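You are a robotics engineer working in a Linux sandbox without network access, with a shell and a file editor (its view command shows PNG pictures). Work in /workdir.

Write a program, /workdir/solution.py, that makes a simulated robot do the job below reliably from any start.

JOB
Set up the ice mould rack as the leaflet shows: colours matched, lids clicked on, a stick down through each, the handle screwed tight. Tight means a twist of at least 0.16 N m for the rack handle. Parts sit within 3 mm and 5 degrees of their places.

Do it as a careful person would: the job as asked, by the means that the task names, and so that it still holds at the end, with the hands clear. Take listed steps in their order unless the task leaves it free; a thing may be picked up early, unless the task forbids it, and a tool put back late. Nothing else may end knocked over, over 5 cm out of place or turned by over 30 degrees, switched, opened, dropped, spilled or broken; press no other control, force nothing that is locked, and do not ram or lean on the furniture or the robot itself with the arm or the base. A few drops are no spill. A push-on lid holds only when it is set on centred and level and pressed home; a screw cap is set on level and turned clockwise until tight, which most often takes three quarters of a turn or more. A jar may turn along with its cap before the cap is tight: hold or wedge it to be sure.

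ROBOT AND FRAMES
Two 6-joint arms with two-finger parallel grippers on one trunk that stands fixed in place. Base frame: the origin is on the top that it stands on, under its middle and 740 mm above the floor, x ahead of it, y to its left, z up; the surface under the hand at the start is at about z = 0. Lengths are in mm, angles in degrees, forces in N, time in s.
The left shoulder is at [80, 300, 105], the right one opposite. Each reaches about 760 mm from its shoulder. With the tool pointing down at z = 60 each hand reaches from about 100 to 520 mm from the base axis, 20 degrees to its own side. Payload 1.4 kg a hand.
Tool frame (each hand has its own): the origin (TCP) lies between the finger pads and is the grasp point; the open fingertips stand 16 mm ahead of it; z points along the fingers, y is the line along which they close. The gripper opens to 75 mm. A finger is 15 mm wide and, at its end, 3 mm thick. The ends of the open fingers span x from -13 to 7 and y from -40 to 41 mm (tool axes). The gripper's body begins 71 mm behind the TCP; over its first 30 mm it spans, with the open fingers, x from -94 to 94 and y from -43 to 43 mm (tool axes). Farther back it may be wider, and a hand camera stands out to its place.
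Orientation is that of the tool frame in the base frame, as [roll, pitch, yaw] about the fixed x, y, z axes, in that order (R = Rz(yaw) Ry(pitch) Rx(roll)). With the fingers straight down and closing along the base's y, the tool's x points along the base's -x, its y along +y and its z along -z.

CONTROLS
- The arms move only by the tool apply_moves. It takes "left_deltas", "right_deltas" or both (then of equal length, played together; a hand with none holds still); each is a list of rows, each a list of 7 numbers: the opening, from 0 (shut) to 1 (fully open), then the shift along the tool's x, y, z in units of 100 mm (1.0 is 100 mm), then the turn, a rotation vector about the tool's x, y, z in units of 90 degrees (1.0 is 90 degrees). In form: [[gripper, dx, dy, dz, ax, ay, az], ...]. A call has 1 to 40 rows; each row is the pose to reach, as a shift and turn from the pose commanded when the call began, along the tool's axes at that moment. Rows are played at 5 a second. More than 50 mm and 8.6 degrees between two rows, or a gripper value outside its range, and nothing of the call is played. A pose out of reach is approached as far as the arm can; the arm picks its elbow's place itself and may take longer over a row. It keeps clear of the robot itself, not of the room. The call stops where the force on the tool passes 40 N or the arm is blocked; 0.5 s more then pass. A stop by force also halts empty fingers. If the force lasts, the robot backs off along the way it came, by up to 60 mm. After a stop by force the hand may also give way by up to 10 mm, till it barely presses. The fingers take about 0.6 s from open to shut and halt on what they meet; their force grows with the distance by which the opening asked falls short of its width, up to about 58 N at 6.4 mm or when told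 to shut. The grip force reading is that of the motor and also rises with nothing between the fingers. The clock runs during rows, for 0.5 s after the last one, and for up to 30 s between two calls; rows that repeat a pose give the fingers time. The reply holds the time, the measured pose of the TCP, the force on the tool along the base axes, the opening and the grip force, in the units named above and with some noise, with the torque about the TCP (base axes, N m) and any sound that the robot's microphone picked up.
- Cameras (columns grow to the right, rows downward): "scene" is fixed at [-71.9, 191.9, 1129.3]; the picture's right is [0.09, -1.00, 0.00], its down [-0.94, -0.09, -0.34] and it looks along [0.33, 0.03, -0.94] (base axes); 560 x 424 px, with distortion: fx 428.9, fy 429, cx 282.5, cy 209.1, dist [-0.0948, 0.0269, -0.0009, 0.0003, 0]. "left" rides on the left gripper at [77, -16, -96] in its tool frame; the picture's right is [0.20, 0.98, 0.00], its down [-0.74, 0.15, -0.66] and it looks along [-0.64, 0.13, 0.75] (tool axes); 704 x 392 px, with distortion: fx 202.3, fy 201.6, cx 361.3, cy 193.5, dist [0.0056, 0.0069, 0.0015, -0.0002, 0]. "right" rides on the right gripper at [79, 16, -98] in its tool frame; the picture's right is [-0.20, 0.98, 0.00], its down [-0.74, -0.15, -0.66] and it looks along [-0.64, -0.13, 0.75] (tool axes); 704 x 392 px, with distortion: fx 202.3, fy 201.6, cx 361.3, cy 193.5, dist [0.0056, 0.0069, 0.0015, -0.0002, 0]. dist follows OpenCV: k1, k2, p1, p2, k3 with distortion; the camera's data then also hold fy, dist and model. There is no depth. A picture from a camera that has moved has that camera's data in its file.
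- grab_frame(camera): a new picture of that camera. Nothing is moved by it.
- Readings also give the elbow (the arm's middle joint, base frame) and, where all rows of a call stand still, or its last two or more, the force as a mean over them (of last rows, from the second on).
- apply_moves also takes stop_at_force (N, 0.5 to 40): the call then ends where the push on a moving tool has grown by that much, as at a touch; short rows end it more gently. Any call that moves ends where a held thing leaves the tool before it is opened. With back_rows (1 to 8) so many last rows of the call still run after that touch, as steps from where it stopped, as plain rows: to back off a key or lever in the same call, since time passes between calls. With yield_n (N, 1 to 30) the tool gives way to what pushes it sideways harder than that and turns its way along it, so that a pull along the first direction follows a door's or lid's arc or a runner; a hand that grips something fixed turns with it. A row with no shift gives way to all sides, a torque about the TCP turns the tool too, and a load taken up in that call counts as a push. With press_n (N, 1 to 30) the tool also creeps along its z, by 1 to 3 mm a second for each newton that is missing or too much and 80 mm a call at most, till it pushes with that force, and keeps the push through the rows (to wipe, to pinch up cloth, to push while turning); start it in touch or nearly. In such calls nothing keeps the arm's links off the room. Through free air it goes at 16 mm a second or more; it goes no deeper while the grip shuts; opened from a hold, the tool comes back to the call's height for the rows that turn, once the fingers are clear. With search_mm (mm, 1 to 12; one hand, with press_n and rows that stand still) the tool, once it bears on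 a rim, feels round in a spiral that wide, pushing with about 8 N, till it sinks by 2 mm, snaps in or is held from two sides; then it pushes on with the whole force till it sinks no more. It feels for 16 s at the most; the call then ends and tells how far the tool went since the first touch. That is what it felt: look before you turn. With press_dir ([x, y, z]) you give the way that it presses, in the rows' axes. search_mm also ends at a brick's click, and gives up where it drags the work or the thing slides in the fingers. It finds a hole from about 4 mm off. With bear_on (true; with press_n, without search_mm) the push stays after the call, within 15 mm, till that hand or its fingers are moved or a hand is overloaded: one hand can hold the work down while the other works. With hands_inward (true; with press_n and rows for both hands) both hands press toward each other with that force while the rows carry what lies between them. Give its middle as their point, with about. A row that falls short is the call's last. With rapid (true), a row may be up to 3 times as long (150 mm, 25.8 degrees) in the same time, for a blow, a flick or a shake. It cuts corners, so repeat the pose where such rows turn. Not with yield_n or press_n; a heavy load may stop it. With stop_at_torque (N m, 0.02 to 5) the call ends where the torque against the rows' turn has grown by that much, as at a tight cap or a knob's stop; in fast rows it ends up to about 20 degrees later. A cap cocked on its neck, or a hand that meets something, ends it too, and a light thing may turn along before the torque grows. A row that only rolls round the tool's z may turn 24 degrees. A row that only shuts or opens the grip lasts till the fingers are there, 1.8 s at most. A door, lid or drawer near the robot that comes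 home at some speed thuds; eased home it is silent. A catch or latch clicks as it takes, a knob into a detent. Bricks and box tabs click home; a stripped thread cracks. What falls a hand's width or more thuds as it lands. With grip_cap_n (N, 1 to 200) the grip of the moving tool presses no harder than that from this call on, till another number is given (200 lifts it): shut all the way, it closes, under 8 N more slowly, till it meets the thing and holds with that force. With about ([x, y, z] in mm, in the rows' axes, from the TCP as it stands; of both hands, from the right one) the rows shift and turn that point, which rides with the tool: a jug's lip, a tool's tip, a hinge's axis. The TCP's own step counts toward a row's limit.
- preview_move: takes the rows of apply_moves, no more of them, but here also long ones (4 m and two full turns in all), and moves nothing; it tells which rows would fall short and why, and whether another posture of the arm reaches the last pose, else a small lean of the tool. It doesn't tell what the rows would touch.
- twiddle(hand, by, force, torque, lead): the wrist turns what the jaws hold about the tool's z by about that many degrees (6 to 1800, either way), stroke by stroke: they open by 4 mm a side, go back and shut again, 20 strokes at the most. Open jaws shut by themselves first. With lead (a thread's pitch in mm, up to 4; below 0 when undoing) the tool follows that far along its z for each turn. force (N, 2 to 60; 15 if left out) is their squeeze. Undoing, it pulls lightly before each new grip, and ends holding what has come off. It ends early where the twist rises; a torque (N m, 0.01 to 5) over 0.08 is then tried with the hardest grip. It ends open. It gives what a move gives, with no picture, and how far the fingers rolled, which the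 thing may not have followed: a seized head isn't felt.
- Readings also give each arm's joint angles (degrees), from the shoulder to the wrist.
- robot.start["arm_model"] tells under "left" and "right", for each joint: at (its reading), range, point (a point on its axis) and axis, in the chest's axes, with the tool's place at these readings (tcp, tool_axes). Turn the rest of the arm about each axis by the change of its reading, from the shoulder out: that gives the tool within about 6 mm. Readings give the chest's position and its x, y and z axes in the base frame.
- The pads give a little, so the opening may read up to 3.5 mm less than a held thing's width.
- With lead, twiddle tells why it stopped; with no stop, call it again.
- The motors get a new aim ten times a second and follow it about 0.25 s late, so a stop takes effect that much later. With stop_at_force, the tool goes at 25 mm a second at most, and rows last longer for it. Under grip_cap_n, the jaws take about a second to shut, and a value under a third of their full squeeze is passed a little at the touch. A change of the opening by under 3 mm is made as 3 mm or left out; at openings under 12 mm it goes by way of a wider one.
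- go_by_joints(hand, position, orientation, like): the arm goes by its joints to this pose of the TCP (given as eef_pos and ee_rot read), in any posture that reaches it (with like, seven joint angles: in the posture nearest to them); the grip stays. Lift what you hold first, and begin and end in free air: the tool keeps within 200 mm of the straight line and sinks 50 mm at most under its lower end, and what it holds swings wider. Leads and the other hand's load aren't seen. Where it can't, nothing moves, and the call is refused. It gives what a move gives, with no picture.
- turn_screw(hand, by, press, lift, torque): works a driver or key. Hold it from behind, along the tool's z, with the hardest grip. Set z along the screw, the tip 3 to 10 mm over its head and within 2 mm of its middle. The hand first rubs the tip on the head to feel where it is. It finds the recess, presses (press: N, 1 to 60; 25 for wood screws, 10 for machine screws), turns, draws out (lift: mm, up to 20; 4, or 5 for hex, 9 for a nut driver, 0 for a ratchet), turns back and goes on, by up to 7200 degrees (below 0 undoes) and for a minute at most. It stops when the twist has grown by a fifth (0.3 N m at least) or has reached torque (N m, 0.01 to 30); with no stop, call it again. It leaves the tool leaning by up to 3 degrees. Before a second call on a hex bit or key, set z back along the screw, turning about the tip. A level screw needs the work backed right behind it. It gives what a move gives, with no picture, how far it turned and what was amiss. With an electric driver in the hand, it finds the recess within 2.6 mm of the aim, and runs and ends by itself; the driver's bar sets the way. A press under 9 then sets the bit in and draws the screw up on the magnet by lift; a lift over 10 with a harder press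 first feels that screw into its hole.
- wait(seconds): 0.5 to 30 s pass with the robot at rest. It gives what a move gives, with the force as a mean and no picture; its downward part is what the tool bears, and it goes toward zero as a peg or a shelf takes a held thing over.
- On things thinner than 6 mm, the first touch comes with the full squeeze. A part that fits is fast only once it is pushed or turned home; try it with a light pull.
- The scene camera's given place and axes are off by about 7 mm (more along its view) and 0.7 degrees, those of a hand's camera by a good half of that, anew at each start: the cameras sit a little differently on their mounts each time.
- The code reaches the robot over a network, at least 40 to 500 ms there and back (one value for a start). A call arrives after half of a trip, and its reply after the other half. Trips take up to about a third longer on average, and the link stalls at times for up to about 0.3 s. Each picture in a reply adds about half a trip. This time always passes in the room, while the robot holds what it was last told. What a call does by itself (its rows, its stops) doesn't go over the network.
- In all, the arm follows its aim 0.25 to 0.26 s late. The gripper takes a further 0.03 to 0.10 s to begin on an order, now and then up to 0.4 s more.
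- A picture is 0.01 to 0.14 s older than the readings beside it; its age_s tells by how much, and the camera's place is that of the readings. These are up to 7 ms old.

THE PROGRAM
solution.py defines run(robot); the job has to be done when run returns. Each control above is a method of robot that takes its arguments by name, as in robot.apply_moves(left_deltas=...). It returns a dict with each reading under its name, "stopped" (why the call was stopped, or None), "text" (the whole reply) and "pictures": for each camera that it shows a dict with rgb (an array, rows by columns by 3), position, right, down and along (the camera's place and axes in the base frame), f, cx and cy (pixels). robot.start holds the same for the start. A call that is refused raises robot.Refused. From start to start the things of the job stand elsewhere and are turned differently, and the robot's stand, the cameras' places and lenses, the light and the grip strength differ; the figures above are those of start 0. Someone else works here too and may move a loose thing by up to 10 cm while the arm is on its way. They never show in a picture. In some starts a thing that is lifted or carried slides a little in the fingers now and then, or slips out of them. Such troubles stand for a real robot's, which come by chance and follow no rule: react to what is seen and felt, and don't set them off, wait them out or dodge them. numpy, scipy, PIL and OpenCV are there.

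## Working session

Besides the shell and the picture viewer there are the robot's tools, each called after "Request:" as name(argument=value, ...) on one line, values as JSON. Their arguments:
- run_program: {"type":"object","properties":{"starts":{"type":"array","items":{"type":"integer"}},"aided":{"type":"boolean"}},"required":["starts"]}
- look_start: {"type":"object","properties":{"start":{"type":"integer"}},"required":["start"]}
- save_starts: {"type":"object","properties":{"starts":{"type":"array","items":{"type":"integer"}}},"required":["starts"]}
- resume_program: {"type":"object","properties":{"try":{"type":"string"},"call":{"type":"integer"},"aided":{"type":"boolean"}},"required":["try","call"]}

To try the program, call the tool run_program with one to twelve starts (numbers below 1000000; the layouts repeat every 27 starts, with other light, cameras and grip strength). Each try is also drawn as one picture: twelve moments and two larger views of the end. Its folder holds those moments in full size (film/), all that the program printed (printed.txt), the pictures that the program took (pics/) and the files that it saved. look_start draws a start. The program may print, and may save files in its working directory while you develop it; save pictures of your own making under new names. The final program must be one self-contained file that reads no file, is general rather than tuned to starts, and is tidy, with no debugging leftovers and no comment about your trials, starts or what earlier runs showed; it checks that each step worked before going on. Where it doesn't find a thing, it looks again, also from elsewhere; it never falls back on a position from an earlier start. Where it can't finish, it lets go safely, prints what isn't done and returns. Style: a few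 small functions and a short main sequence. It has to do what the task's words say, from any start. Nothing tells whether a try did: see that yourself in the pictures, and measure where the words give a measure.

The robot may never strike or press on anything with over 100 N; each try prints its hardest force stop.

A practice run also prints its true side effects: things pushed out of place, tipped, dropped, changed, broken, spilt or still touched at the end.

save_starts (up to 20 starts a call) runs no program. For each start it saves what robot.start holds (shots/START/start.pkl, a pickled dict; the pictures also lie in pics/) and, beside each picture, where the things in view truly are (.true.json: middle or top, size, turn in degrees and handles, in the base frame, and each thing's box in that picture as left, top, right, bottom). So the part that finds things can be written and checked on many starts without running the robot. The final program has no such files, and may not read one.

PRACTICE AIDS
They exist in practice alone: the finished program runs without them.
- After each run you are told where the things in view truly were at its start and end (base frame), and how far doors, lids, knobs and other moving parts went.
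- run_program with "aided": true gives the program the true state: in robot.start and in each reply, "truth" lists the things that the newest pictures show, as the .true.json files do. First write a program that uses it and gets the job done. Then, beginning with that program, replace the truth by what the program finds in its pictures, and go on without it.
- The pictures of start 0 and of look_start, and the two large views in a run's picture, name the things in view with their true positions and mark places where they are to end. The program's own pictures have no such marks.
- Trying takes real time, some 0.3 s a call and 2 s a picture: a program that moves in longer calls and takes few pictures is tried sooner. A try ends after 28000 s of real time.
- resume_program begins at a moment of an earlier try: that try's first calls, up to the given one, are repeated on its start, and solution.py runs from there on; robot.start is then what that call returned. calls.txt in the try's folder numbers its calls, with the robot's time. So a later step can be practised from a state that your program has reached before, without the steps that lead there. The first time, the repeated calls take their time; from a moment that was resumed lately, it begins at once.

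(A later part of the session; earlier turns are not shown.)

```bash
cd /workdir/dev/src; cat a_geo.py b_view.py c_room.py d_arm.py
```

```text
from contextlib import suppress
from copy import copy

import cv2
import numpy as np
from scipy import ndimage
from scipy.optimize import linear_sum_assignment

X, Y, Z = np.eye(3)
DOWN = np.diag([-1.0, 1.0, -1.0])


def unit(v):
    v = np.asarray(v, float)
    return v / (np.linalg.norm(v, axis=-1, keepdims=True) + 1e-12)


def spin(axis, degrees):
    """Rotation (or a stack of them) about a unit axis."""
    a = np.radians(np.asarray(degrees, float))[..., None, None]
    k = np.cross(np.eye(3), axis)
    return np.eye(3) + np.sin(a) * k + (1 - np.cos(a)) * (k @ k)


def rot(degrees):
    """Rotation from a rotation vector in degrees."""
    return cv2.Rodrigues(np.radians(np.asarray(degrees, float)))[0]


def rotvec(R):
    return np.degrees(cv2.Rodrigues(np.ascontiguousarray(R[:3, :3]))[0].ravel())


def pose(R=np.eye(3), p=(0, 0, 0)):
    R, p = np.asarray(R, float), np.asarray(p, float)
    T = np.zeros(np.broadcast_shapes(R.shape[:-2], p.shape[:-1]) + (4, 4))
    T[..., :3, :3], T[..., :3, 3], T[..., 3, 3] = R, p, 1
    return T


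def shift(*p):
    return pose(p=p if len(p) == 3 else p[0])


def up(mm):
    return shift(0, 0, mm)


def level_pose(x, y, yaw, z=0.0):
    return pose(spin(Z, yaw), (x, y, z))


def tilt_of(place):
    return np.degrees(np.arccos(np.clip(place[2, 2], -1, 1)))


def inv(T):
    return np.linalg.inv(T)


def apply(T, points):
    return np.asarray(points, float) @ np.swapaxes(T[..., :3, :3], -1, -2) + (T[:3, 3] if T.ndim == 2 else T[..., None, :3, 3])


def nudged(T, x):
    """T shifted by x[:3] and turned by x[3:], both in its own axes."""
    return T @ pose(rot(x[3:]), x[:3])


def gap(A, B):
    """The step from A to B in A's axes, as nudged takes it."""
    D = inv(A) @ B
    return np.r_[D[:3, 3], rotvec(D)]


def heading(v):
    return np.degrees(np.arctan2(v[..., 1], v[..., 0]))


def wrap(degrees, period=360):
    return (degrees + period / 2) % period - period / 2


def ramp(value, low, high):
    return np.clip((value - low) / (high - low), 0, 1)


def grid(*ranges):
    return np.stack(np.meshgrid(*ranges, indexing="ij"), -1).astype(float)


def circle(radius, z=0.0, n=48):
    a = np.arange(n) * 2 * np.pi / n
    return np.c_[radius * np.cos(a), radius * np.sin(a), np.full(n, float(z))]


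def drum(radius, low, high):
    return np.r_[circle(radius, low, 64), circle(radius, high, 64)]


# The arm: shoulder offset, upper arm, forearm, wrist link, and the TCP seen from the wrist.
SHOULDER, UPPER, FOREARM, WRIST, REACH = 20.0, 264.0, np.array([245.0, 0, 60]), 74.0, np.array([44.0, 0, 166.3])
LIMITS = np.array([[-145, 145], [-88, 118], [2, 175], [-88, 88], [-88, 88], [-118, 118]], float)


def chain(base, q):
    """For joint angles q (any leading shape): the places of shoulder, elbow and the two wrist joints, and the tool's pose."""
    q = np.moveaxis(np.asarray(q, float), -1, 0)
    yaw, fore = spin(Z, q[0]), q[1] + q[2] - 90
    last = yaw @ spin(Y, fore + q[3])
    links = [yaw @ (SHOULDER * X), yaw @ spin(Y, q[1]) @ (UPPER * Z), yaw @ spin(Y, fore) @ FOREARM, last @ (WRIST * X)]
    joints = base + np.cumsum(links, 0)
    R = last @ spin(Z, q[4]) @ spin(X, q[5]) @ spin(Y, 90)
    return joints, pose(R, joints[-1] + R @ REACH)


def forward(base, q):
    return chain(base, q)[1]


def inverse(base, T):
    """Joint angles for tool poses T; NaN where the arm is too short."""
    wrist = T[..., :3, 3] - T[..., :3, :3] @ REACH - base
    yaw = heading(wrist)
    R = spin(Z, -yaw) @ T[..., :3, :3]
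    pitch = np.degrees(np.arctan2(-R[..., 2, 2], R[..., 0, 2]))
    side = np.degrees(np.arcsin(np.clip(R[..., 1, 2], -1, 1)))
    rest = spin(Z, -side) @ spin(Y, -pitch) @ R
    r = np.hypot(wrist[..., 0], wrist[..., 1]) - SHOULDER - WRIST * np.cos(np.radians(pitch))
    z = wrist[..., 2] + WRIST * np.sin(np.radians(pitch))
    d, fore = np.hypot(r, z), np.linalg.norm(FOREARM)
    with np.errstate(invalid="ignore"):
        upper = np.degrees(np.arctan2(r, z) - np.arccos((d * d + UPPER ** 2 - fore ** 2) / (2 * d * UPPER)))
        elbow = np.degrees(np.arccos((d * d - UPPER ** 2 - fore ** 2) / (2 * UPPER * fore)) + np.arctan2(FOREARM[2], FOREARM[0]))
    roll = np.degrees(np.arctan2(rest[..., 2, 1], rest[..., 1, 1]))
    return np.stack([yaw, upper, elbow, wrap(pitch - upper - elbow + 90), side, roll], -1)


def slack(q):
    """Degrees left to the nearest joint limit; negative when out of reach."""
    return np.nan_to_num(np.minimum(q - LIMITS[:, 0], LIMITS[:, 1] - q), nan=-99).min(-1)


def leaning(azimuth, tilt, roll=0.0, side=0.0):
    """Tool axes: fingers down, leaning by tilt toward the azimuth and by side across it, then rolled."""
    return spin(Z, azimuth) @ spin(Y, -np.asarray(tilt)) @ spin(X, side) @ spin(Z, roll) @ DOWN


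class ArmModel:
    """Where an arm's tool and camera truly are for given joint readings."""

    SPREAD = np.array([0.7, 0.7, 0.7, 3, 3, 3, 2, 2, 2, 4, 4, 6, 0.5, 0.5, 0.5])

    def __init__(self, base, start, mount):
        self.base, self.given_mount = np.asarray(base, float), mount
        self.first = inverse(self.base, start)
        self.errors = np.zeros(15)  # of the six joints, the tool's first place, the camera's place and its turn

    def foot(self, errors=None):
        errors = self.errors if errors is None else errors
        return errors[6:9] + forward(self.base, self.first)[:3, 3] - forward(0, self.first + errors[:6])[:3, 3]

    def tool_at(self, q, errors=None):
        errors = self.errors if errors is None else errors
        return forward(self.foot(errors), q + errors[:6])

    def joints_for(self, T):
        return inverse(self.foot(), T) - self.errors[:6]

    def mount(self, errors=None):
        return nudged(self.given_mount, (self.errors if errors is None else errors)[9:])


def box(low, high):
    return grid(*zip(low, high)).reshape(-1, 3)


def hand_pieces(width):
    """The hand as convex pieces, each given by its corners in the tool's axes."""
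    tip = np.array([[x, y, z] for z, xs, ys in ((16, (-7, 5), (0, 3)), (-7, (-28, 7), (0, 8)), (-55, (-58, 8), (2, 26)), (-68, (-58, 8), (2, 26)))
                    for x in xs for y in ys], float)
    heel = box((-92, 2, -70), (-50, 28, -54))
    fingers = [(piece + width / 2 * Y) * [1, side, 1] for side in (1, -1) for piece in (tip, heel)]
    return fingers + [box((-95, -48, -95), (3, 48, -62)), box((-76, -32, -160), (-12, 32, -95))]


# ---------------------------------------------------------------- pictures

PURPLE, ORANGE, GREEN, STEEL, PALE = range(5)
COLOURS = ("purple ", "orange ", "green ", "", "")


def balanced(rgb):
    """A picture with its grain smoothed and the light's own colour taken out."""
    rgb = cv2.GaussianBlur(np.float32(rgb), (0, 0), 0.65)
    some = rgb[::3, ::3].reshape(-1, 3)
    greys = some[(some.min(1) > 0.68 * some.max(1)) & (some.max(1) < 245) & (some.max(1) > 40)]
    cast = np.median(greys / greys.mean(1, keepdims=True), 0) if len(greys) > 200 else np.ones(3)
    return np.uint8(np.clip(rgb / (1 + (cast - 1) * ramp(rgb.max(-1, keepdims=True), 250, 210)) + 0.5, 0, 255))


def brightness(rgb):
    return rgb.mean(-1)


def chroma(rgb):
    return np.ptp(rgb, axis=-1)


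def greyness(rgb):
    return ramp(chroma(rgb) / (rgb.max(-1) + 15), 0.32, 0.15)


def warmth(rgb):
    return (rgb[..., 0] - rgb[..., 2]) / np.interp(rgb[..., 1], [0, 30, 70, 130, 255], [25, 45, 70, 90, 90])


def yellowness(rgb):
    """About 0.5 for the table's wood, and 0.7 for that of the boards and sticks."""
    return (rgb[..., 1] - rgb[..., 2]) / np.maximum(rgb[..., 0] - rgb[..., 2], 1)


def hue(rgb, colour):
    """How near the hue is to purple, orange or green, from 0 to 1, however pale it is."""
    r, g, b = np.moveaxis(rgb, -1, 0)
    floor = 3 + 0.04 * g
    if colour == PURPLE:
        return ramp(b - g, floor, 2.5 * floor) * ramp(r - g, -0.1 * floor, floor) * ramp((b - g) / (abs(r - g) + 4), 0.45, 0.7)
    if colour == ORANGE:
        return ramp(r - b, 2 * floor, 4 * floor) * ramp(r - g, -floor, 0) * ramp(g - b, 0, floor)
    return ramp(g - b, floor, 3 * floor) * ramp(g - r, 0.1 * floor, floor)


def camera_pose(picture):
    u, _, v = np.linalg.svd(np.c_[picture["right"], picture["down"], picture["along"]])
    return pose(u @ v, picture["position"])


class View:
    """A hand camera's picture, with the joint angles and the opening that were read for it."""

    TABLE = grid(range(20, 500, 8), range(-300, 500, 8), [0])

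    def __init__(self, picture, arm):
        self.arm, self.q, self.width = arm, arm.q.copy(), arm.width
        self.focal, self.centre = np.array([picture["f"], picture["fy"]]), np.array([picture["cx"], picture["cy"]])
        self.dist = np.array(picture["dist"], float)
        self.pixels = cv2.cvtColor(balanced(picture["rgb"]), cv2.COLOR_RGB2RGBA)
        self.place()
        table = warmth(self.at(self.TABLE))
        arm.wood = np.r_[arm.wood, table[table > 0.45]][-20000:]
        self.wood = np.median(arm.wood)

    def place(self):
        """Works out where the camera was, and blanks the pixels that the robot's own hand covers."""
        self.tool = self.arm.tool_at(self.q)
        self.camera = self.tool @ self.arm.mount()
        self.eye = self.camera[:3, 3]
        mask = np.full(self.pixels.shape[:2], 255, np.uint8)
        for corners in hand_pieces(self.width):
            uv = self.project(apply(self.tool, corners))
            cv2.fillConvexPoly(mask, cv2.convexHull(np.int32(uv[np.isfinite(uv[:, 0])])), 0)
        self.pixels[..., 3] = cv2.erode(mask, np.ones((5, 5)))

    def project(self, points):
        p = (np.asarray(points, float) - self.eye) @ self.camera[:3, :3]
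        depth = np.where(p[..., 2] > 0.3 * np.linalg.norm(p, axis=-1), p[..., 2], np.nan)
        x, y, (k1, k2, p1, p2, k3) = p[..., 0] / depth, p[..., 1] / depth, self.dist
        r = x * x + y * y
        grow = 1 + r * (k1 + r * (k2 + r * k3))
        bent = [x * grow + 2 * p1 * x * y + p2 * (r + 2 * x * x), y * grow + p1 * (r + 2 * y * y) + 2 * p2 * x * y]
        return np.stack(bent, -1) * self.focal + self.centre

    def on_level(self, uv, z):
        """Where the ray through a pixel meets the height z."""
        flat = cv2.undistortPoints(((uv - self.centre) / self.focal).reshape(1, 1, 2), np.eye(3), self.dist)
        ray = self.camera[:3, :3] @ np.r_[flat[0, 0], 1]
        return self.eye + ray * (z - self.eye[2]) / min(ray[2], -1e-3)

    def scale(self, point):
        """Pixels per millimetre at a point."""
        return self.focal[0] / max((point - self.eye) @ self.camera[:3, 2], 20)

    def colours(self, uv=None):
        """The colours at pixel places of any shape, or all of them; NaN outside the picture and on the hand."""
        found = self.pixels
        if uv is not None:
            flat = np.clip(np.nan_to_num(uv, nan=-9), -9, 9999).reshape(-1, 2).astype(np.float32)
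            found = cv2.remap(found, np.resize(flat, (len(flat) // 512 + 1, 512, 2)), None, cv2.INTER_LINEAR)
            found = found.reshape(-1, 4)[:len(flat)].reshape(*uv.shape[:-1], 4)
        return np.where(found[..., 3:] > 250, np.float32(found[..., :3]), np.float32("nan"))

    def at(self, points):
        return self.colours(self.project(points))

    def woodiness(self, rgb):
        yellow = yellowness(rgb)
        return ramp(yellow, 0.3, 0.4) * ramp(yellow, 1, 0.85) * ramp(warmth(rgb) / self.wood, 1.55, 1.3) * (1 - greyness(rgb))

    def tint(self, rgb, colour):
        """How well colours fit a part, from 0 to 1; orange has to stand out from the wood of the table."""
        if colour == PURPLE:
            r, g, b = np.moveaxis(rgb, -1, 0)
            return ramp((b - g + 0.2 * (r - g)) / (g + 15), 0.06, 0.2) * ramp((r - g) / (g + 15), 0.03, 0.15)
        if colour == ORANGE:
            return hue(rgb, ORANGE) * ramp(warmth(rgb) / self.wood, 1.25, 1.55)
        if colour == PALE:
            return self.woodiness(rgb) * ramp(yellowness(rgb), 0.55, 0.62)
        return hue(rgb, GREEN) if colour == GREEN else greyness(rgb)


def edge_marks(view, points, uv, normal, reach, feature=None, sign=None, half=None):
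    """Looks across an outline, reach pixels to each side, for a step. Gives marks (point, pixel found, normal) and the steps' heights.

    With a sign, only steps count where the feature falls (1) or rises (-1) along the normal.
    With half, it looks for a strip that is twice so many pixels wide."""
    steps = np.arange(-reach - 1, reach + 1.01, 0.5)

    def falls(uv):
        profile = view.colours(uv[:, None] + normal[:, None] * steps[:, None])
        profile = feature(profile) if feature else profile
        fall = profile[:, :-2] - profile[:, 2:]
        return np.linalg.norm(fall, axis=-1) if sign is None else np.maximum(fall * sign, 0)
    fall = falls(uv) if half is None else np.sqrt(falls(uv - normal * half) * falls(uv + normal * half))
    seen, fall, steps = np.isfinite(fall).all(1), np.nan_to_num(fall), steps[1:-1]
    best = (fall * (1 - 0.4 * (steps / (reach + 1)) ** 2)).argmax(1)
    height = fall[np.arange(len(best)), best]
    weight = np.maximum(fall - 0.4 * height[:, None], 0) * (abs(steps - steps[best, None]) <= 1.5)
    offset = (weight * steps).sum(1) / (weight.sum(1) + 1e-9)
    return np.c_[points, uv + normal * offset[:, None], normal], np.where(seen, height, np.nan)


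def outline(view, place, corners, count=48):
    """Points along the outline of a convex shape: in its own axes, as pixels, and the outward normals there."""
    uv = view.project(apply(place, corners))
    if not np.isfinite(uv).all():
        return np.zeros((0, 3)), np.zeros((0, 2)), np.zeros((0, 2))
    hull = cv2.convexHull(uv.astype(np.float32), returnPoints=False)[:, 0]
    ahead = np.roll(hull, -1)
    lengths = np.linalg.norm(uv[ahead] - uv[hull], axis=1)
    at = (np.arange(count) + 0.5) * lengths.sum() / count
    side = np.searchsorted(lengths.cumsum(), at)
    back = ((lengths.cumsum()[side] - at) / lengths[side])[:, None]
    points = corners[hull[side]] * back + corners[ahead[side]] * (1 - back)
    return points, view.project(apply(place, points)), unit(uv[ahead[side]] - uv[hull[side]])[:, ::-1] * [1, -1]


def line(view, place, points, direction):
    """Like an outline, for points on straight lines that run in this direction."""
    uv = view.project(apply(place, points))
    return points, uv, unit(view.project(apply(place, points + direction)) - uv)[:, ::-1] * [1, -1]


def misses(view, marks, place):
    """How many pixels each mark lies off the thing's outline."""
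    return ((view.project(apply(place, marks[:, :3])) - marks[:, 3:5]) * marks[:, 5:7]).sum(1)


def solve(residuals, spread, scale=1.0, start=None, rounds=4):
    """Robust least squares for small corrections whose likely size is known."""
    spread = np.asarray(spread, float)
    x = np.zeros(len(spread)) if start is None else np.array(start, float)
    for _ in range(rounds):
        miss = residuals(x)
        slope = np.nan_to_num([(residuals(x + step) - miss) / 1e-4 for step in 1e-4 * np.diag(spread)]) / scale
< truncated lines 366-378 >
...0, 60, 900))]
BOARD = 8.0  # the thickness of the boards on the table


def beads(*knots, count):
    """Balls (x, y, z, radius) evenly along each stretch between these."""
    return np.vstack([np.linspace(a, b, count, endpoint=False) for a, b in zip(knots, knots[1:])] + [knots[-1:]])


FINGER = np.vstack([beads((tip, 1.5, 14.5, 1.5), (waist, 4, -7, 4), (root, 14, -55, 13), count=4)
                    for tip, waist, root in ((3.5, 3, -4), (0.5, -6, -18), (-2.5, -15, -32), (-5.5, -24, -46))]
                   + [beads((-62, 15, -64, 15), (-80, 15, -64, 15), count=1)])
BODY = np.vstack([beads((-79, y, -79, 21), (-13, y, -79, 21), count=3) for y in (-32, -11, 11, 32)]
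                 + [beads((-44, 0, -110, 36), (-44, 0, -180, 38), count=3), [(-84, 0, -112, 28)]])
CAMERA = beads((86, 17, -106, 32), (60, 14, -130, 20), (-5, 0, -135, 20), count=2)


# The hand as the robot sees it when it stops it short of the arm's own base and upper arm: three balls on a finger, and the rest.
GUARD = np.array([(1, 2, 5, 27), (-4, 15, -60, 33), (-43, 1, -58, 46),
                  (91, -16, -110, 29), (83, -30, -110, 28), (-27, 2, -79, 61), (-49, -1, -173, 53), (38, -9, -114, 24)], float)


def moved_balls(T, balls):
    centres = apply(T, balls[:, :3])
    return np.concatenate([centres, np.broadcast_to(balls[:, 3:], centres.shape[:-1] + (1,))], -1)


def link_solid(start, end, radius):
    along = unit(end - start)
    across = unit(np.cross(along, (0.3, 0.5, 0.8)))
    return pose(np.c_[across, np.cross(along, across), along], start), (0, 0, radius, radius, -0.7 * radius, np.linalg.norm(end - start) + 0.7 * radius)


class Obstacles:
    """Solids, each with its pose, and the clutter on the table, to measure distances from."""

    FAR = 30.0

    def __init__(self, solids, clutter=None):
        self.places, self.sizes = (np.array(column, float) for column in zip(*solids))
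        self.middles = self.places[:, :3, 3] + self.places[:, :3, 2] * self.sizes[:, 4:].mean(1, keepdims=True)
        halves = np.c_[self.sizes[:, :2] + self.sizes[:, 2:4].max(1, keepdims=True), np.diff(self.sizes[:, 4:]) / 2]
        self.bounds = (abs(self.places[:, :3, :3]) @ halves[..., None])[..., 0]
        self.clutter = clutter

    def distance(self, points, within):
        """How far each point is from the nearest solid, where that is within so far."""
        flat = points.reshape(-1, 3)
        least = np.full(len(flat), float(within))
        near = (self.middles + self.bounds > flat.min(0, initial=9999) - within) & (self.middles - self.bounds < flat.max(0, initial=-9999) + within)
        for n in np.flatnonzero(near.all(1)):
            half_x, half_y, low_radius, top_radius, low, top = self.sizes[n]
            x, y, z = self.places[n, :3, :3].T @ (flat - self.places[n, :3, 3]).T
            x, y, beyond = np.maximum(abs(x) - half_x, 0), np.maximum(abs(y) - half_y, 0), np.maximum(low - z, z - top)
            aside = np.sqrt(x * x + y * y) - low_radius - (top_radius - low_radius) * ramp(z, low, top)
            least = np.minimum(least, np.where((aside > 0) & (beyond > 0), np.sqrt(aside ** 2 + beyond ** 2), np.maximum(aside, beyond)))
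        return least.reshape(points.shape[:-1])

    def clearance(self, balls):
        """For each row of balls, the least distance to a solid, the clutter or the table, up to FAR."""
        least = np.minimum(self.distance(balls[..., :3], self.FAR + 45), balls[..., 2] - np.minimum(2 * balls[..., 3] - 3, BOARD))
        if self.clutter is not None:
            least = np.minimum(least, self.clutter.distance(balls[..., :3]))
        return np.minimum(least - balls[..., 3], self.FAR).min(-1)

    def hide(self, points, eye):
        """Which of the points a solid hides from the eye, or nearly."""
        depths = np.r_[5:60:4, 60:170:7]
        rays = points[:, None] + unit(eye - points)[:, None] * depths[:, None]
        return (self.distance(rays, 4) < np.minimum(depths / 5, 3)).any(1)


# ---------------------------------------------------------------- moving

class Trouble(Exception):
    """A step has not worked."""


def steps(start, end, mm, degrees):
    """Joint angles from start (left out) to end, so close together that the tool moves by this much at most."""
    tools = forward(0, np.linspace(start, end, 9))
    shifts = np.linalg.norm(np.diff(tools[:, :3, 3], axis=0), axis=1)
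    turns = np.degrees(np.linalg.norm(np.diff(tools[:, :3, :3], axis=0), axis=(1, 2))) / 2 ** 0.5
    return np.linspace(start, end, 2 + int(8 * max(shifts.max() / mm, turns.max() / degrees)))[1:]


def along(points, mm, degrees):
    return np.vstack([steps(start, end, mm, degrees) for start, end in zip(points, points[1:])])


class Arm(ArmModel):
    """One arm with its hand. Poses are true ones; joint angles are those that are read."""

    PLAY = np.array([0.2, 0.48, 0.4, 0.28, 0.28, 0.25])  # how far friction keeps each joint behind its aim
    STIFFNESS = np.radians([80, 80, 80, 10, 10, 10]) * 1000  # N mm for each degree that a joint is off its aim

    def __init__(self, robot, hand):
        self.robot, self.hand, self.side = robot, hand, 1 if hand == "left" else -1
        start = self.read_pose(robot.start)
        super().__init__((60, 300 * self.side, 105), start, inv(start) @ camera_pose(robot.start["pictures"][hand]))
        self.heard = ""
        self.read(robot.start)
        self.rest = self.joints_for(self.over(50 if hand == "left" else -25, 290, 230, 23))
        self.aim, self.trust, self.opening = self.q.copy(), np.ones(6), 75.0
        self.wood = np.ones(1)  # how warm the table has looked to its camera
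        self.held = self.grip = None  # the part in the fingers, and its pose in the tool's axes

    def read_pose(self, reply):
        roll, pitch, yaw = reply[self.hand + "_ee_rot"]
        return pose(spin(Z, yaw) @ spin(Y, pitch) @ spin(X, roll), reply[self.hand + "_eef_pos"])

    def read(self, reply):
        self.reply, self.q = reply, inverse(self.base, self.read_pose(reply))
        self.width, self.force = reply[self.hand + "_grip_width"], np.array(reply[self.hand + "_wrist_force"])
        self.heard += "".join(line for line in reply["text"].splitlines() if "heard" in line)

    @property
    def tool(self):
        return self.tool_at(self.q)

    @property
    def carried(self):
        return None if self.held is None else moved_balls(self.grip, self.held.balls)

    def look(self):
        if self.held:
            self.held.place = self.tool @ self.grip
        return View(self.robot.grab_frame(camera=self.hand)["pictures"][self.hand], self)

    def send(self, aims, **options):
        """Plays rows that take the joints' aims through these angles."""
        for first in range(0, len(aims), 40):
            rows = [[self.opening / 75, *gap(forward(0, self.aim), T) / np.repeat([100, 90], 3)] for T in forward(0, aims[first:first + 40])]
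            self.read(self.robot.apply_moves(**{self.hand + "_deltas": np.array(rows).tolist()}, **options))
            self.aim = aims[first:first + 40][-1].copy()
            if self.reply["stopped"] or "short by" in self.reply["text"]:
                self.aim, self.trust = self.q.copy(), np.zeros(6)
                raise Trouble(self.reply["stopped"] or "the arm fell short")

    def follow(self, path, free=True):
        """Takes the joints through these angles, with their aims leading by the play."""
        lead, aims = np.clip(self.aim - self.q, -self.PLAY, self.PLAY), [self.aim]
        for last, q in zip([self.q, *path], path):
            lead = np.clip(lead + 8 * (q - last), -self.PLAY, self.PLAY)
            aims.append(q + lead)
        before = self.q
        self.send(along(aims, 40, 7.5))
        if free:
            settled = (abs(self.q - before) > 2) & (abs(lead) == self.PLAY)
            self.aim -= settled * (1 - 0.8 * self.trust) * (self.aim - self.q - lead)
            self.trust[settled] = 1

    def straight(self, T, free=True, mm=12):
        """Takes the tool along a straight line to T."""
        step = gap(self.tool, T)
        count = 1 + int(max(np.linalg.norm(step[:3]) / mm, np.linalg.norm(step[3:]) / 6))
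        path = self.joints_for(np.array([nudged(self.tool, step * part) for part in np.linspace(0, 1, count + 1)[1:]]))
        if slack(path).min() < -1:
            raise Trouble("the way is out of reach")
        self.follow(path, free)

    def settle(self, T, point=(0, 0, 0), within=1.0):
        """Corrects the joints till this point of the tool is where T has it."""
        goal = self.joints_for(T)
        for attempt in range(6):
            if np.linalg.norm(apply(self.tool, point) - apply(T, point)) < within * (1 + attempt / 8) and abs(goal - self.q).max() < 0.6:
                break
            beyond = np.where(abs(goal - self.q) > 0.1, goal + 0.8 * self.PLAY * np.sign(goal - self.q), self.q)
            self.send(along([self.aim, beyond, beyond, goal], 40, 7.5))
            self.aim += np.clip(0.5 * (self.q - goal), -0.2, 0.2)

    def loaded(self, q, point, newtons, twist=0.0):
        """The aims with which this point of the tool bears down so hard at q, and twists clockwise with so many N m."""
        tools = self.tool_at(q + 0.01 * np.eye(7, 6))
        lifts = apply(tools, [point])[:, 0, 2]
        turns = np.radians([rotvec(T[:3, :3] @ tools[6, :3, :3].T)[2] for T in tools[:6]])
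        return q - (newtons * (lifts[:6] - lifts[6]) + 1000 * twist * turns) / np.radians(0.01) / self.STIFFNESS

    def push(self, point, newtons, twist=0.0):
        self.send(along([self.aim, self.loaded(self.q, point, newtons, twist)], 25, 5))

    def fingers(self, opening, force=None):
        """Opens the fingers to this width, or shuts them with this force."""
        self.opening = float(opening)
        self.send(np.tile(self.aim, (1 if force is None else 3, 1)), **({} if force is None else {"grip_cap_n": force}))

    def balls(self, q, opening, carried=None):
        """The hand, the forearm and what is carried, as rows of balls for each set of joint angles."""
        joints, tool = chain(self.foot(), q + self.errors[:6])
        finger = FINGER + (0, opening / 2, 0, 0)
        hand = [CAMERA * (1, -self.side, 1, 1), BODY, finger, finger * (1, -1, 1, 1)] + ([] if carried is None else [carried])
        links = np.stack([joints[n] + (joints[n + 1] - joints[n]) * part for n, part in ((2, 0.5), (2, 0), (1, 0.75), (1, 0.5), (1, 0.25), (1, 0))], -2)
        return np.concatenate([moved_balls(tool, np.vstack(hand)), np.insert(links, 3, 45, -1)], -2)

    def own_room(self, q, opening):
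        """How far the hand keeps from where the robot stops it short of the arm's own base and upper arm."""
        joints, tool = chain(self.base * Z, q)
        finger = GUARD[:3] + (0, opening / 2, 0, 0)
        balls = moved_balls(tool, np.r_[finger, finger * (1, -1, 1, 1), GUARD[3:] * (1, self.side, 1, 1)])
        centres, (shoulder, elbow) = balls[..., :3], joints[:2, ..., None, :]
        part = np.clip(((centres - shoulder) * (elbow - shoulder)).sum(-1, keepdims=True) / UPPER ** 2, 0, 1)
        upper = np.linalg.norm(centres - shoulder - part * (elbow - shoulder), axis=-1) - 30 + 33 * part[..., 0]
        foot, post = (np.linalg.norm(centres - np.clip(centres, -corner, corner), axis=-1) for corner in np.array([(21, 86, 54), (0, 0, 51)]))
        return (np.minimum(upper, np.minimum(foot, post - 25)) - balls[..., 3]).min(-1)

    def room(self, q, obstacles, opening, carried=None):
        return np.minimum(obstacles.clearance(self.balls(q, opening, carried)), self.own_room(q, opening) - 5)

    def solids(self):
        """The arm at rest, as the other one has to mind it."""
        joints, tool = chain(self.foot(), self.rest + self.errors[:6])
        links = [link_solid(start, end, 48) for start, end in zip(joints, joints[1:])]
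        base = [(shift(*self.base[:2], 0), solid) for solid in ((0, 0, 52, 52, 0, 70), (0, 0, 46, 46, 70, 150))]
        return links + base + [(tool, (85, 35, 25, 25, -200, -55)), (tool, (30, 40, 25, 5, -55, 18))]

    def over(self, azimuth, radius, z, tilt=0.0, roll=0.0, side=0.0):
        """A tool pose, told from the arm's own base."""
        return pose(leaning(azimuth, tilt, roll, side), (*self.base[:2], z) + spin(Z, azimuth) @ (radius * X))

    def ways_out(self, q):
        """Postures that lift the hand from q, the nearest first."""
        T, azimuth = self.tool_at(q), q[0]
        high = np.r_[q[0], self.joints_for(self.over(azimuth, 290, 235, 24))[1:5], q[5]]
        lifted = [shift(T[:3, 3] + up * Z - back * T[:3, 2]) @ pose(spin(spin(Z, azimuth) @ Y, -lean) @ T[:3, :3])
                  for up, back in ((25, 0), (0, 35), (55, 0), (20, 60), (90, 0), (130, 0)) for lean in (0, 12, 24)]
        ways = np.vstack([self.joints_for(np.array(lifted)), [(q + high) / 2, high]])
        ways = ways[slack(ways) > 1.5]
        return [[]] + [[way] for way in ways] + [[way, high] for way in ways[:-2:2]]

    def route(self, goal, obstacles):
        """Joint angles to pass on a way to the goal that keeps clear of the obstacles, or None."""
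        carried, opening, known = self.carried, max(self.width, self.opening), {}
        ends = np.array([self.q, goal])
        rooms, places = self.room(ends, obstacles, opening, carried), forward(0, ends)[:, :3, 3]

        def clear(start, end):
            if (key := (*start, *end)) not in known:
                q = steps(start, end, 14, 6)
                away = np.linalg.norm(forward(0, q)[:, None, :3, 3] - places, axis=-1)
                needed = np.minimum((np.minimum(rooms, 6) - 1.5 + 0.08 * away).min(1), 14)
                known[key] = all((self.room(q[n::3], obstacles, opening, carried) >= needed[n::3]).all() for n in range(min(3, len(q))))
            return known[key]
        routes = [[self.q, *out, *back[::-1], goal] for out in self.ways_out(self.q) for back in self.ways_out(goal)]
        for points in sorted(routes, key=lambda points: np.linalg.norm(np.diff(points, axis=0) * (1, 1, 1, 0.7, 0.7, 0.4), axis=1).sum() + 3 * len(points)):
            legs = list(zip(points, points[1:]))
            if all(known.get((*start, *end), True) for start, end in legs) and all(clear(*leg) for leg in [legs[0], *legs[:0:-1]]):
                return points[1:]
        return None

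    def travel(self, T, obstacles):
        """Takes the tool to T through free air."""
        goal = self.joints_for(T)
        points = self.route(goal, obstacles) if slack(goal) > 0 else None
        if points is None:
            raise Trouble("there is no clear way")
        path = np.vstack([np.r_[steps(start, end, 30, 6.5), [end]] for start, end in zip([self.q, *points], points)])
        self.follow(path)
        if abs(self.q - goal).max() > 1.5:
            self.send(np.tile(self.aim, (3, 1)))
        if abs(self.q - goal).max() > 3:
            raise Trouble("the arm did not get there")
```

```bash
cd /workdir/dev/src; tail -14 b_view.py; head -8 c_room.py; cat e_plan.py f_things.py
```

```text
def solve(residuals, spread, scale=1.0, start=None, rounds=4):
    """Robust least squares for small corrections whose likely size is known."""
    spread = np.asarray(spread, float)
    x = np.zeros(len(spread)) if start is None else np.array(start, float)
    for _ in range(rounds):
        miss = residuals(x)
        slope = np.nan_to_num([(residuals(x + step) - miss) / 1e-4 for step in 1e-4 * np.diag(spread)]) / scale
        miss, move = np.nan_to_num(miss) / scale, np.zeros(len(x))
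        for _ in range(4):
            weighted = slope / (1 + (miss + move @ slope) ** 2)
            move = -np.linalg.solve(weighted @ slope.T + np.eye(len(x)), weighted @ miss + x / spread)
        x = x + move * spread
    return x


# ---------------------------------------------------------------- what stands in the way

# A solid is a box with rounded upright edges, given in the axes of the thing that it belongs to:
# half its length, half its width, the rounding's radius at its foot and at its top, its foot and its top.
MAST = [(shift(0, 0, 0), solid) for solid in ((0, 0, 52, 52, 0, 60), (0, 0, 30, 30, 60, 900))]
BOARD = 8.0  # the thickness of the boards on the table


# ---------------------------------------------------------------- choosing grips

class Grasp:
    """A way to hold a part: the tool's pose in the part's axes, which may be turned about the part's upright."""

    def __init__(self, tool, turns, width, opening, cost=0.0):
        self.turns, self.width, self.opening, self.cost = turns, width, opening, cost
        self.tools = pose(spin(Z, np.array(turns))) @ tool


def pinch(height, depth, lean, turn=0):
    """A tool pose that has this point of a part's upright so deep between the fingers, which lean about their closing line."""
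    return pose(spin(Z, turn) @ spin(Y, lean) @ DOWN, height * Z) @ up(-depth)


ANY_WAY, EITHER_WAY = np.arange(0, 360, 11.25), (0, 180)


def accesses(arm, grasps, place, moves, obstacles, failures=()):
    """For each grasp of a part at this place: the cost of its best tool pose that can also make these shifts, and that pose."""
    which = np.concatenate([[n] * len(grasp.tools) for n, grasp in enumerate(grasps)])
    tools = place @ np.concatenate([grasp.tools for grasp in grasps])
    q = arm.joints_for(pose(p=moves)[:, None] @ tools)
    spare, room = slack(q).min(0), np.full(len(tools), -1.0)
    for opening in {grasp.opening for grasp in grasps}:
        some = (spare > 2) & np.array([grasps[n].opening == opening for n in which])
        if some.any():
            room[some] = arm.room(q[:, some], obstacles, opening).min(0)
    q = np.nan_to_num(q[0])
    cost = 4 * ramp(room, 12, 1.5) ** 2 + 2 * ramp(spare, 8, 2) + ramp(q[:, 2], 50, 10) + abs(q[:, 4:]).sum(1) / 200
    cost[room < 1.5] = np.inf
    for failed in failures:
        cost += 2 * (np.linalg.norm((tools - failed)[:, :3] * (1, 1, 1, 0.02), axis=(1, 2)) < 0.6)
    best = [np.flatnonzero(which == n)[cost[which == n].argmin()] for n in range(len(grasps))]
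    return cost[best] + [grasp.cost / 2 for grasp in grasps], tools[best]


def viewpoint(arm, point, R, obstacles, distance=85):
    """A free tool pose, turned about like R, that has a point well in the camera's view ahead of the fingers."""
    azimuth = heading(point - arm.base)
    roll = wrap(heading(R[:, 1]) - azimuth - 90)
    turns = np.array([spin(spin(Z, azimuth) @ Y, -lean) @ R for lean in (0, 10, 20)]
                     + [leaning(azimuth, tilt, part * np.clip(roll, -105, 105)) for part in (1, 0.5, 0) for tilt in (0, 10, 20, 30, 40, 50)])
    tools = np.concatenate([pose(turns, point - turns @ (0.15 * ahead, 0, ahead)) for ahead in (distance, 0.75 * distance, 1.5 * distance)])
    q = arm.joints_for(tools)
    good = np.flatnonzero(slack(q) > 3)
    if len(good):
        cost = 8 * ramp(arm.room(q[good], obstacles, max(arm.opening, arm.width), arm.carried), 16, 0) + 3 * ramp(tools[good, 2, 3], 100, 60) + good / 20
        if cost.min() < 8:
            return tools[good[cost.argmin()]]
    raise Trouble("there is no place to look from")


# ---------------------------------------------------------------- the things of the job

KNOB = 105.0  # how far the middle of the handle's knob is from its foot


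class Thing:
    """Something whose shape is known. Its own origin is the middle of its foot, and z runs up through it."""

    centre, fewest = 0.0, 20  # the height of its middle; the fewest points of its edges that show it well
    oriented, home_grasps = False, None  # whether orient has been at work; the grasps that it goes home in, if they differ

    def __init__(self, place, colour=None):
        self.place, self.colour = place, colour
        self.hole = None  # where in the rack it has been put
        self.others = None  # the obstacles that may hide it
        self.score, self.checked = 1.0, False  # how sure it is, and whether it has been seen from near by
        self.failures = []  # the tool poses that have failed with it

    def __str__(self):
        return COLOURS[self.colour] + type(self).__name__.lower()

    @classmethod
    def lying(cls, colour, middle, yaw=0.0, tilt=0.0):
        """One that has its middle here and leans by tilt toward yaw."""
        return cls(pose(spin(Z, yaw) @ spin(Y, tilt), middle) @ shift(0, 0, -cls.centre), colour)

    @property
    def middle(self):
        return apply(self.place, self.centre * Z)

    @property
    def tilt(self):
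        return tilt_of(self.place)

    def solids(self):
        return [(self.place, solid) for solid in self.bulk]

    def hidden(self, view, points):
        return np.zeros(len(points), bool) if self.others is None else self.others.hide(points, view.eye)

    def marks(self, view, place, reach):
        """Marks on its edges if it had this pose, and how many points of these are in view."""
        marks, step = (np.concatenate(column) for column in zip(*self.edges(view, place, reach)))
        step[self.hidden(view, apply(place, marks[:, :3]))] = np.nan
        return marks[step > 9], np.isfinite(step).sum()

    def refit(self, views, spread=None, reaches=(8, 5, 3, 2), pivot=None):
        """Moves its edges onto those in the pictures. The spread is for a shift and a turn in the pivot's axes."""
        pivot = shift(self.middle) if pivot is None else pivot
        x, relative = np.zeros(6), inv(pivot) @ self.place
        for reach in reaches:
            marks = [(view, found) for view in views if len(found := self.marks(view, self.place, reach)[0]) >= 4]
            if marks:
                x = solve(lambda x: np.concatenate([misses(view, found, nudged(pivot, x) @ relative) for view, found in marks]),
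                          self.freedom() if spread is None else spread, reach / 2, x, 2)
                self.place = nudged(pivot, x) @ relative

    def agreement(self, view):
        """The share of its visible edges that the picture has, when it may be shifted a little."""
        marks, count = self.marks(view, self.place, 3)
        off = misses(view, marks, self.place) - grid(*[np.arange(-2, 2.1, 0.5)] * 2).reshape(-1, 2) @ marks[:, 5:].T
        return ramp(abs(off) - 0.3 * view.scale(self.middle), 1.3, 0.5).sum(1).max() / max(count, self.fewest)

    def likeness(self, views):
        """How well the pictures that show its place agree that it is there, from 0 to 1; None if none does."""
        scores = [ramp(colouring, 0, 0.7) * self.agreement(view) for view in views if (colouring := self.colouring(view)) is not None]
        return np.mean(sorted(scores)[len(scores) // 3:]) if scores else None

    def orient(self, view):
        """Makes out what only a picture from near by shows."""

    def search(self, view, places):
        """Moves it to the one of these poses that lays its silhouette on the most steps in the picture."""
        points, uv, normal = self.silhouette(view, self.place, 90)
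        uv = view.project(apply(places, points))
        steps = np.linalg.norm(view.colours(uv + 1.2 * normal) - view.colours(uv - 1.2 * normal), axis=-1)
        self.place = places[np.nan_to_num(ramp(steps, 8, 30), nan=0.4).sum(1).argmax()]

    def silhouette(self, view, place, count):
        """The outlines of its convex pieces, without what lies within another piece."""
        pieces = [outline(view, place, corners, count // (2 if n else 1)) for n, corners in enumerate(self.pieces)]
        points, uv, normal = (np.vstack(column) for column in zip(*pieces))
        keep = np.ones(len(uv), bool)
        for _, rim, out in pieces:
            if len(rim) and len(pieces) > 1:
                keep &= (uv @ out.T - (rim * out).sum(1)).max(1) > -0.5
        return points[keep], uv[keep], normal[keep]

    def tinted(self, view):
        return lambda rgb: np.dstack([rgb, 120 * view.tint(rgb, self.colour)])


class Plastic(Thing):
    """A mould or a lid."""

    def holes(self):
        return np.flatnonzero(Rack.hole_colours == self.colour)

    def edges(self, view, place, reach):
        """Steps along its rim, and along its silhouette except where the rim or the rack's colour would mislead."""
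        radius, height, sign = self.rim
        eye = unit(apply(inv(place), view.eye) - height * Z)
        all_round = sign < 0 and reach <= 3 and eye[2] > 0.25
        points, uv, normal = self.silhouette(view, place, 64)
        marks, step = edge_marks(view, points, uv, normal, reach, self.tinted(view) if reach > 2 else None)
        if self.hole is not None:
            step[view.tint(view.colours(uv + normal * (reach + 1)), self.colour) > 0.4] = np.nan
        yield marks, np.where(all_round & (points[:, 2] > height - 8), np.nan, step)
        points, uv, normal = outline(view, place, circle(radius, height, 64), 48)
        keep = all_round | (eye[2] > 0.25) & (points @ unit(eye * (1, 1, 0)) > 0.3 * radius)
        marks, step = edge_marks(view, points[keep], uv[keep], normal[keep], reach, brightness, sign)
        yield marks, 1.7 * step

    def colouring(self, view):
        """How much more its inside has its colour than its surroundings do; None if too little of it is in view."""
        points, uv, normal = outline(view, self.place, self.pieces[0][::2], 24)
        seen = ~self.hidden(view, apply(self.place, points))
        if seen.sum() < 8:
            return None
        inward = (uv[seen].mean(0) - uv[seen]) * np.array([0.2, 0.55])[:, None, None]
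        *inside, around = view.tint(view.colours(uv[seen] + np.r_[inward, [normal[seen] * (1.5 + 2 * view.scale(self.middle))]]), self.colour)
        if np.isfinite(inside).sum() < 16:
            return None
        return np.nanmean(inside) - (self.hole is None) * np.nansum(around) / max(np.isfinite(around).sum(), 1)


class Mould(Plastic):
    centre, focus, height, rim = 37.0, 37.0, 70.0, (22.8, 70, -1)
    seat, release, rises, squeeze = 6.0, 8.0, (25, 54), 10
    pieces = [np.r_[circle(17.5, -1, 64), circle(24, 70, 64)]]
    bulk = [(0, 0, 17.5, 24.5, 0, 70)]
    balls = beads((0, 0, 14, 22), (0, 0, 58, 28), count=2)
    grasps = ([Grasp(pinch(62, 6, lean), ANY_WAY, 48, 66, abs(lean) / 15) for lean in range(-60, 61, 12)]
              + [Grasp(pinch(50, 10, side * lean), ANY_WAY, 45, 66, lean / 15) for lean in (72, 85, 100, 115, 130) for side in (-1, 1)])

    def rests(self, spot, azimuth):
        """How it can be left on a spot of the table: standing, or lying with its mouth sideways or toward the arm."""
        return [shift(spot)] + [self.lying(None, spot + 21 * Z, azimuth + yaw, 84.5).place for yaw in (95, 180, -95)]

    def freedom(self):
        return [20, 20, 4, 0.3, 0.3, 0.01] if self.tilt < 10 else [20, 20, 4, 6, 6, 12]


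class Lid(Plastic):
    """A cap, and on it a boss with a funnel to the slot, which lies along x."""

    centre, focus, height, rim = 10.0, 10.0, 25.0, (27.3, 11, 1)
    seat, release, rises, squeeze = 68.5, 68.5, (25, 26), 20
    pieces = [drum(27.3, 0, 11), box((-10, -5.8, 11), (10, 5.8, height))]
    bulk = [(0, 0, 27.3, 27.3, 0, 11), (10, 5.8, 0, 0, 11, height)]
    balls = np.c_[circle(22, 6, 12), np.full(12, 8)]
    grasps = [Grasp(pinch(11 + abs(lean) / 10, 16, lean, turn), EITHER_WAY, width, width + 20, abs(lean) / 10 + turn / 60)
              for lean in range(-40, 31, 10) for turn, width in ((0, 11.5), (90, 20))]

    def rests(self, spot, azimuth):
        return [level_pose(*spot[:2], yaw, spot[2]) for yaw in (0, 45, 90, 135)]

    def freedom(self):
        return [20, 20, 4, 4, 4, 4 if self.oriented else 0.01]

    def edges(self, view, place, reach):
        yield from super().edges(view, place, reach)
        if self.oriented and reach <= 3:
            for corners in (self.pieces[1], self.pieces[1][1::2]):
                yield edge_marks(view, *outline(view, place, corners, 20), 2)

    def orient(self, view):
        """Turns it so that the boss's top is brighter than the funnel and the surroundings."""
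        def frame(half_length, half_width, z):
            return np.r_[grid(np.linspace(-half_length, half_length, 7), (-half_width, half_width), [z]).reshape(-1, 3),
                         grid((-half_length, half_length), (-half_width / 3, half_width / 3), [z]).reshape(-1, 3)]
        zones = np.r_[frame(5, 0.7, self.height - 2), frame(8.7, 4.6, self.height), frame(11.7, 7.4, self.height)]
        weights = np.repeat([-1, 1.6, -0.6], len(zones) // 3)
        places = self.place @ pose(spin(Z, np.arange(0, 180, 4))[:, None], grid(*[np.linspace(-2, 2, 7)] * 2, [0]).reshape(-1, 3))
        scores = np.nan_to_num(np.log(brightness(view.at(apply(places, zones))) + 10) @ weights)
        self.place, self.oriented = places[scores.max(1).argmax(), 24], True
        self.refit([view], None, (2, 2))


class Stick(Thing):
    """Its width lies along x."""

    centre, focus, height, fewest = 57.0, 82.0, 114.0, 6
    seat, release, rises, squeeze = 9.0, 66.0, (34, 37), 20
    spine = np.outer(np.arange(5, 111, 3), Z)
    bulk = [(5, 1, 0, 0, 0, height)]
    balls = beads((0, 0, 4, 6), (0, 0, 110, 6), count=10)
    grasps = [Grasp(pinch(height, 8, lean), EITHER_WAY, 2, 24, abs(lean) / 20 + abs(height - 58) / 20)
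              for lean in range(-60, 61, 10) for height in (48, 58, 72, 90)]

    def holes(self):
        return range(6)

    def rests(self, spot, azimuth):
        return []

    def freedom(self):
        return [10, 10, 1.5, 0.5, 0.5, 0.01]

    def edges(self, view, place, reach):
        """The strip along its middle line, and steps at its two ends."""
        points, uv, normal = line(view, place, self.spine, Z)
        half = sum(abs(((view.project(apply(place, points + side)) - uv) * normal).sum(1, keepdims=True)) for side in (5 * X, Y))
        yield edge_marks(view, points, uv, normal, reach, half=np.maximum(half, 1.2))
        points, uv, normal = line(view, place, np.repeat([0 * Z, self.height * Z], 3, 0), Z)
        yield edge_marks(view, points, uv, normal[:, ::-1] * (1, -1), reach)

    def colouring(self, view):
        points = apply(self.place, self.spine)
        pale = view.tint(view.at(points[~self.hidden(view, points)]), PALE)
        return np.nanmean(pale) if np.isfinite(pale).sum() >= 4 else None


class Handle(Thing):
    """A steel socket, a rod and a black knob, which counts as its middle."""

    centre, focus, height = KNOB, 80.0, 116.0
    seat, release, rises, squeeze = 50.0, 54.0, (30, 22), 30
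    pieces = [drum(15.2, 95, 116), drum(7, 0, 19), drum(3.9, 19, 95)]
    bulk = [(0, 0, 7, 5, 0, 95), (0, 0, 16, 16, 95, 116)]
    balls = np.r_[beads((0, 0, 6, 9), (0, 0, 88, 7), count=7), [(0, 0, KNOB, 19)]]
    grasps = ([Grasp(pinch(KNOB, 8, lean), ANY_WAY, 31, 50, abs(abs(lean) - 70) / 15) for lean in (-60, -72, -85, -100, 60, 72, 85, 100)]
              + [Grasp(pinch(65, 13, lean), ANY_WAY, 8, 24, 9) for lean in (-100, -85, -70, 70, 85, 100)])
    home_grasps = [Grasp(pinch(KNOB, 4, -22), ANY_WAY, 31, 50, cost) for cost in [0] * 3 + [np.inf] * 11]

    def holes(self):
        return [6]

    def rests(self, spot, azimuth):
        return [self.lying(None, spot + 16 * Z + spin(Z, yaw) @ (50 * X), yaw, 85).place for yaw in azimuth + np.array([-90, -45, 0, 45, 90])]

    def freedom(self):
        return [20, 20, 0.3, 0.5, 0.5, 12] if self.oriented else [20, 20, 4, 3, 3, 12]

    def orient(self, view):
        """Lays it on the table or on a board, whichever the picture shows round its knob."""
        knob = view.project(self.middle)
        around = view.at(view.on_level(knob, 20) * (1, 1, 0) + circle(30, BOARD / 2))
        pale = np.nansum(view.tint(around, PALE)) / (np.nansum(view.woodiness(around)) + 1)
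        self.place = self.lying(None, view.on_level(knob, 16 + BOARD * ramp(pale, 0.3, 0.7)), heading(self.place[:3, 2]), 85).place
        self.oriented = True
        self.refit([view], None, (5, 3, 2))

    def edges(self, view, place, reach):
        yield edge_marks(view, *self.silhouette(view, place, 60), reach, self.tinted(view))

    @staticmethod
    def rod_scores(view, places):
        """For each of these poses, how much of the rod is grey with wood to both sides of it; NaN if it is out of view."""
        axis = apply(places, np.outer(np.arange(36, 88, 5), Z))
        aside = 11 * unit(np.cross(axis - view.eye, places[..., None, :3, 2]))
        scores = greyness(view.at(axis)) * np.sqrt(view.woodiness(view.at(axis - aside)) * view.woodiness(view.at(axis + aside)))
        seen = np.isfinite(scores).sum(-1)
        return np.where(seen > 5, np.nansum(scores, -1) / np.maximum(seen, 1), np.nan)

    def colouring(self, view):
        score = (self.rod_scores(view, self.place) if self.middle[2] < 45 else 1) * greyness(view.at(self.middle + circle(7, n=6))).mean()
        return score if np.isfinite(score) else None


class Holder(Thing):
    """The block in which the sticks stand in a row along x, on a board."""

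    slots = np.arange(-2.5, 3) * 36
    bulk = [(112, 14, 0, 0, -BOARD, 30)]


class Rack(Thing):
    """Its y runs from the green holes to the purple ones."""

    centre, fewest, stud_top = 48.0, 60, 62.0
    holes = np.array([[x, y, 48.0] for y in (76, 0, -76) for x in (46, -46)])
    hole_colours = np.repeat([PURPLE, ORANGE, GREEN], 2)
    bulk = [(83, 118, 0, 0, 0, centre), (0, 0, 8, 5, centre, stud_top)]

    def seat_for(self, part, hole, z):
        """The pose of a part in this hole, or on the stud, with its foot so high."""
        return self.place @ level_pose(*np.r_[self.holes, [Z]][hole, :2], 90, z)

    def freedom(self):
        return [8, 8, 1.5, 0.01, 0.01, 2]

    def edges(self, view, place, reach):
        """Steps in colourfulness at both edges of the rings round its holes."""
        for hole, colour in zip(self.holes, self.hole_colours):
            for radius, side in ((30.7, 1), (23.2, -1)):
                points, uv, normal = outline(view, place, hole + circle(radius, n=96))
                marks, step = edge_marks(view, points, uv, normal * side, reach, chroma, 1)
                yield marks, step * (hue(view.colours(marks[:, 3:5] - 1.5 * marks[:, 5:]), colour) > 0.5)

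    def colouring(self, view):
        return 1.0
```

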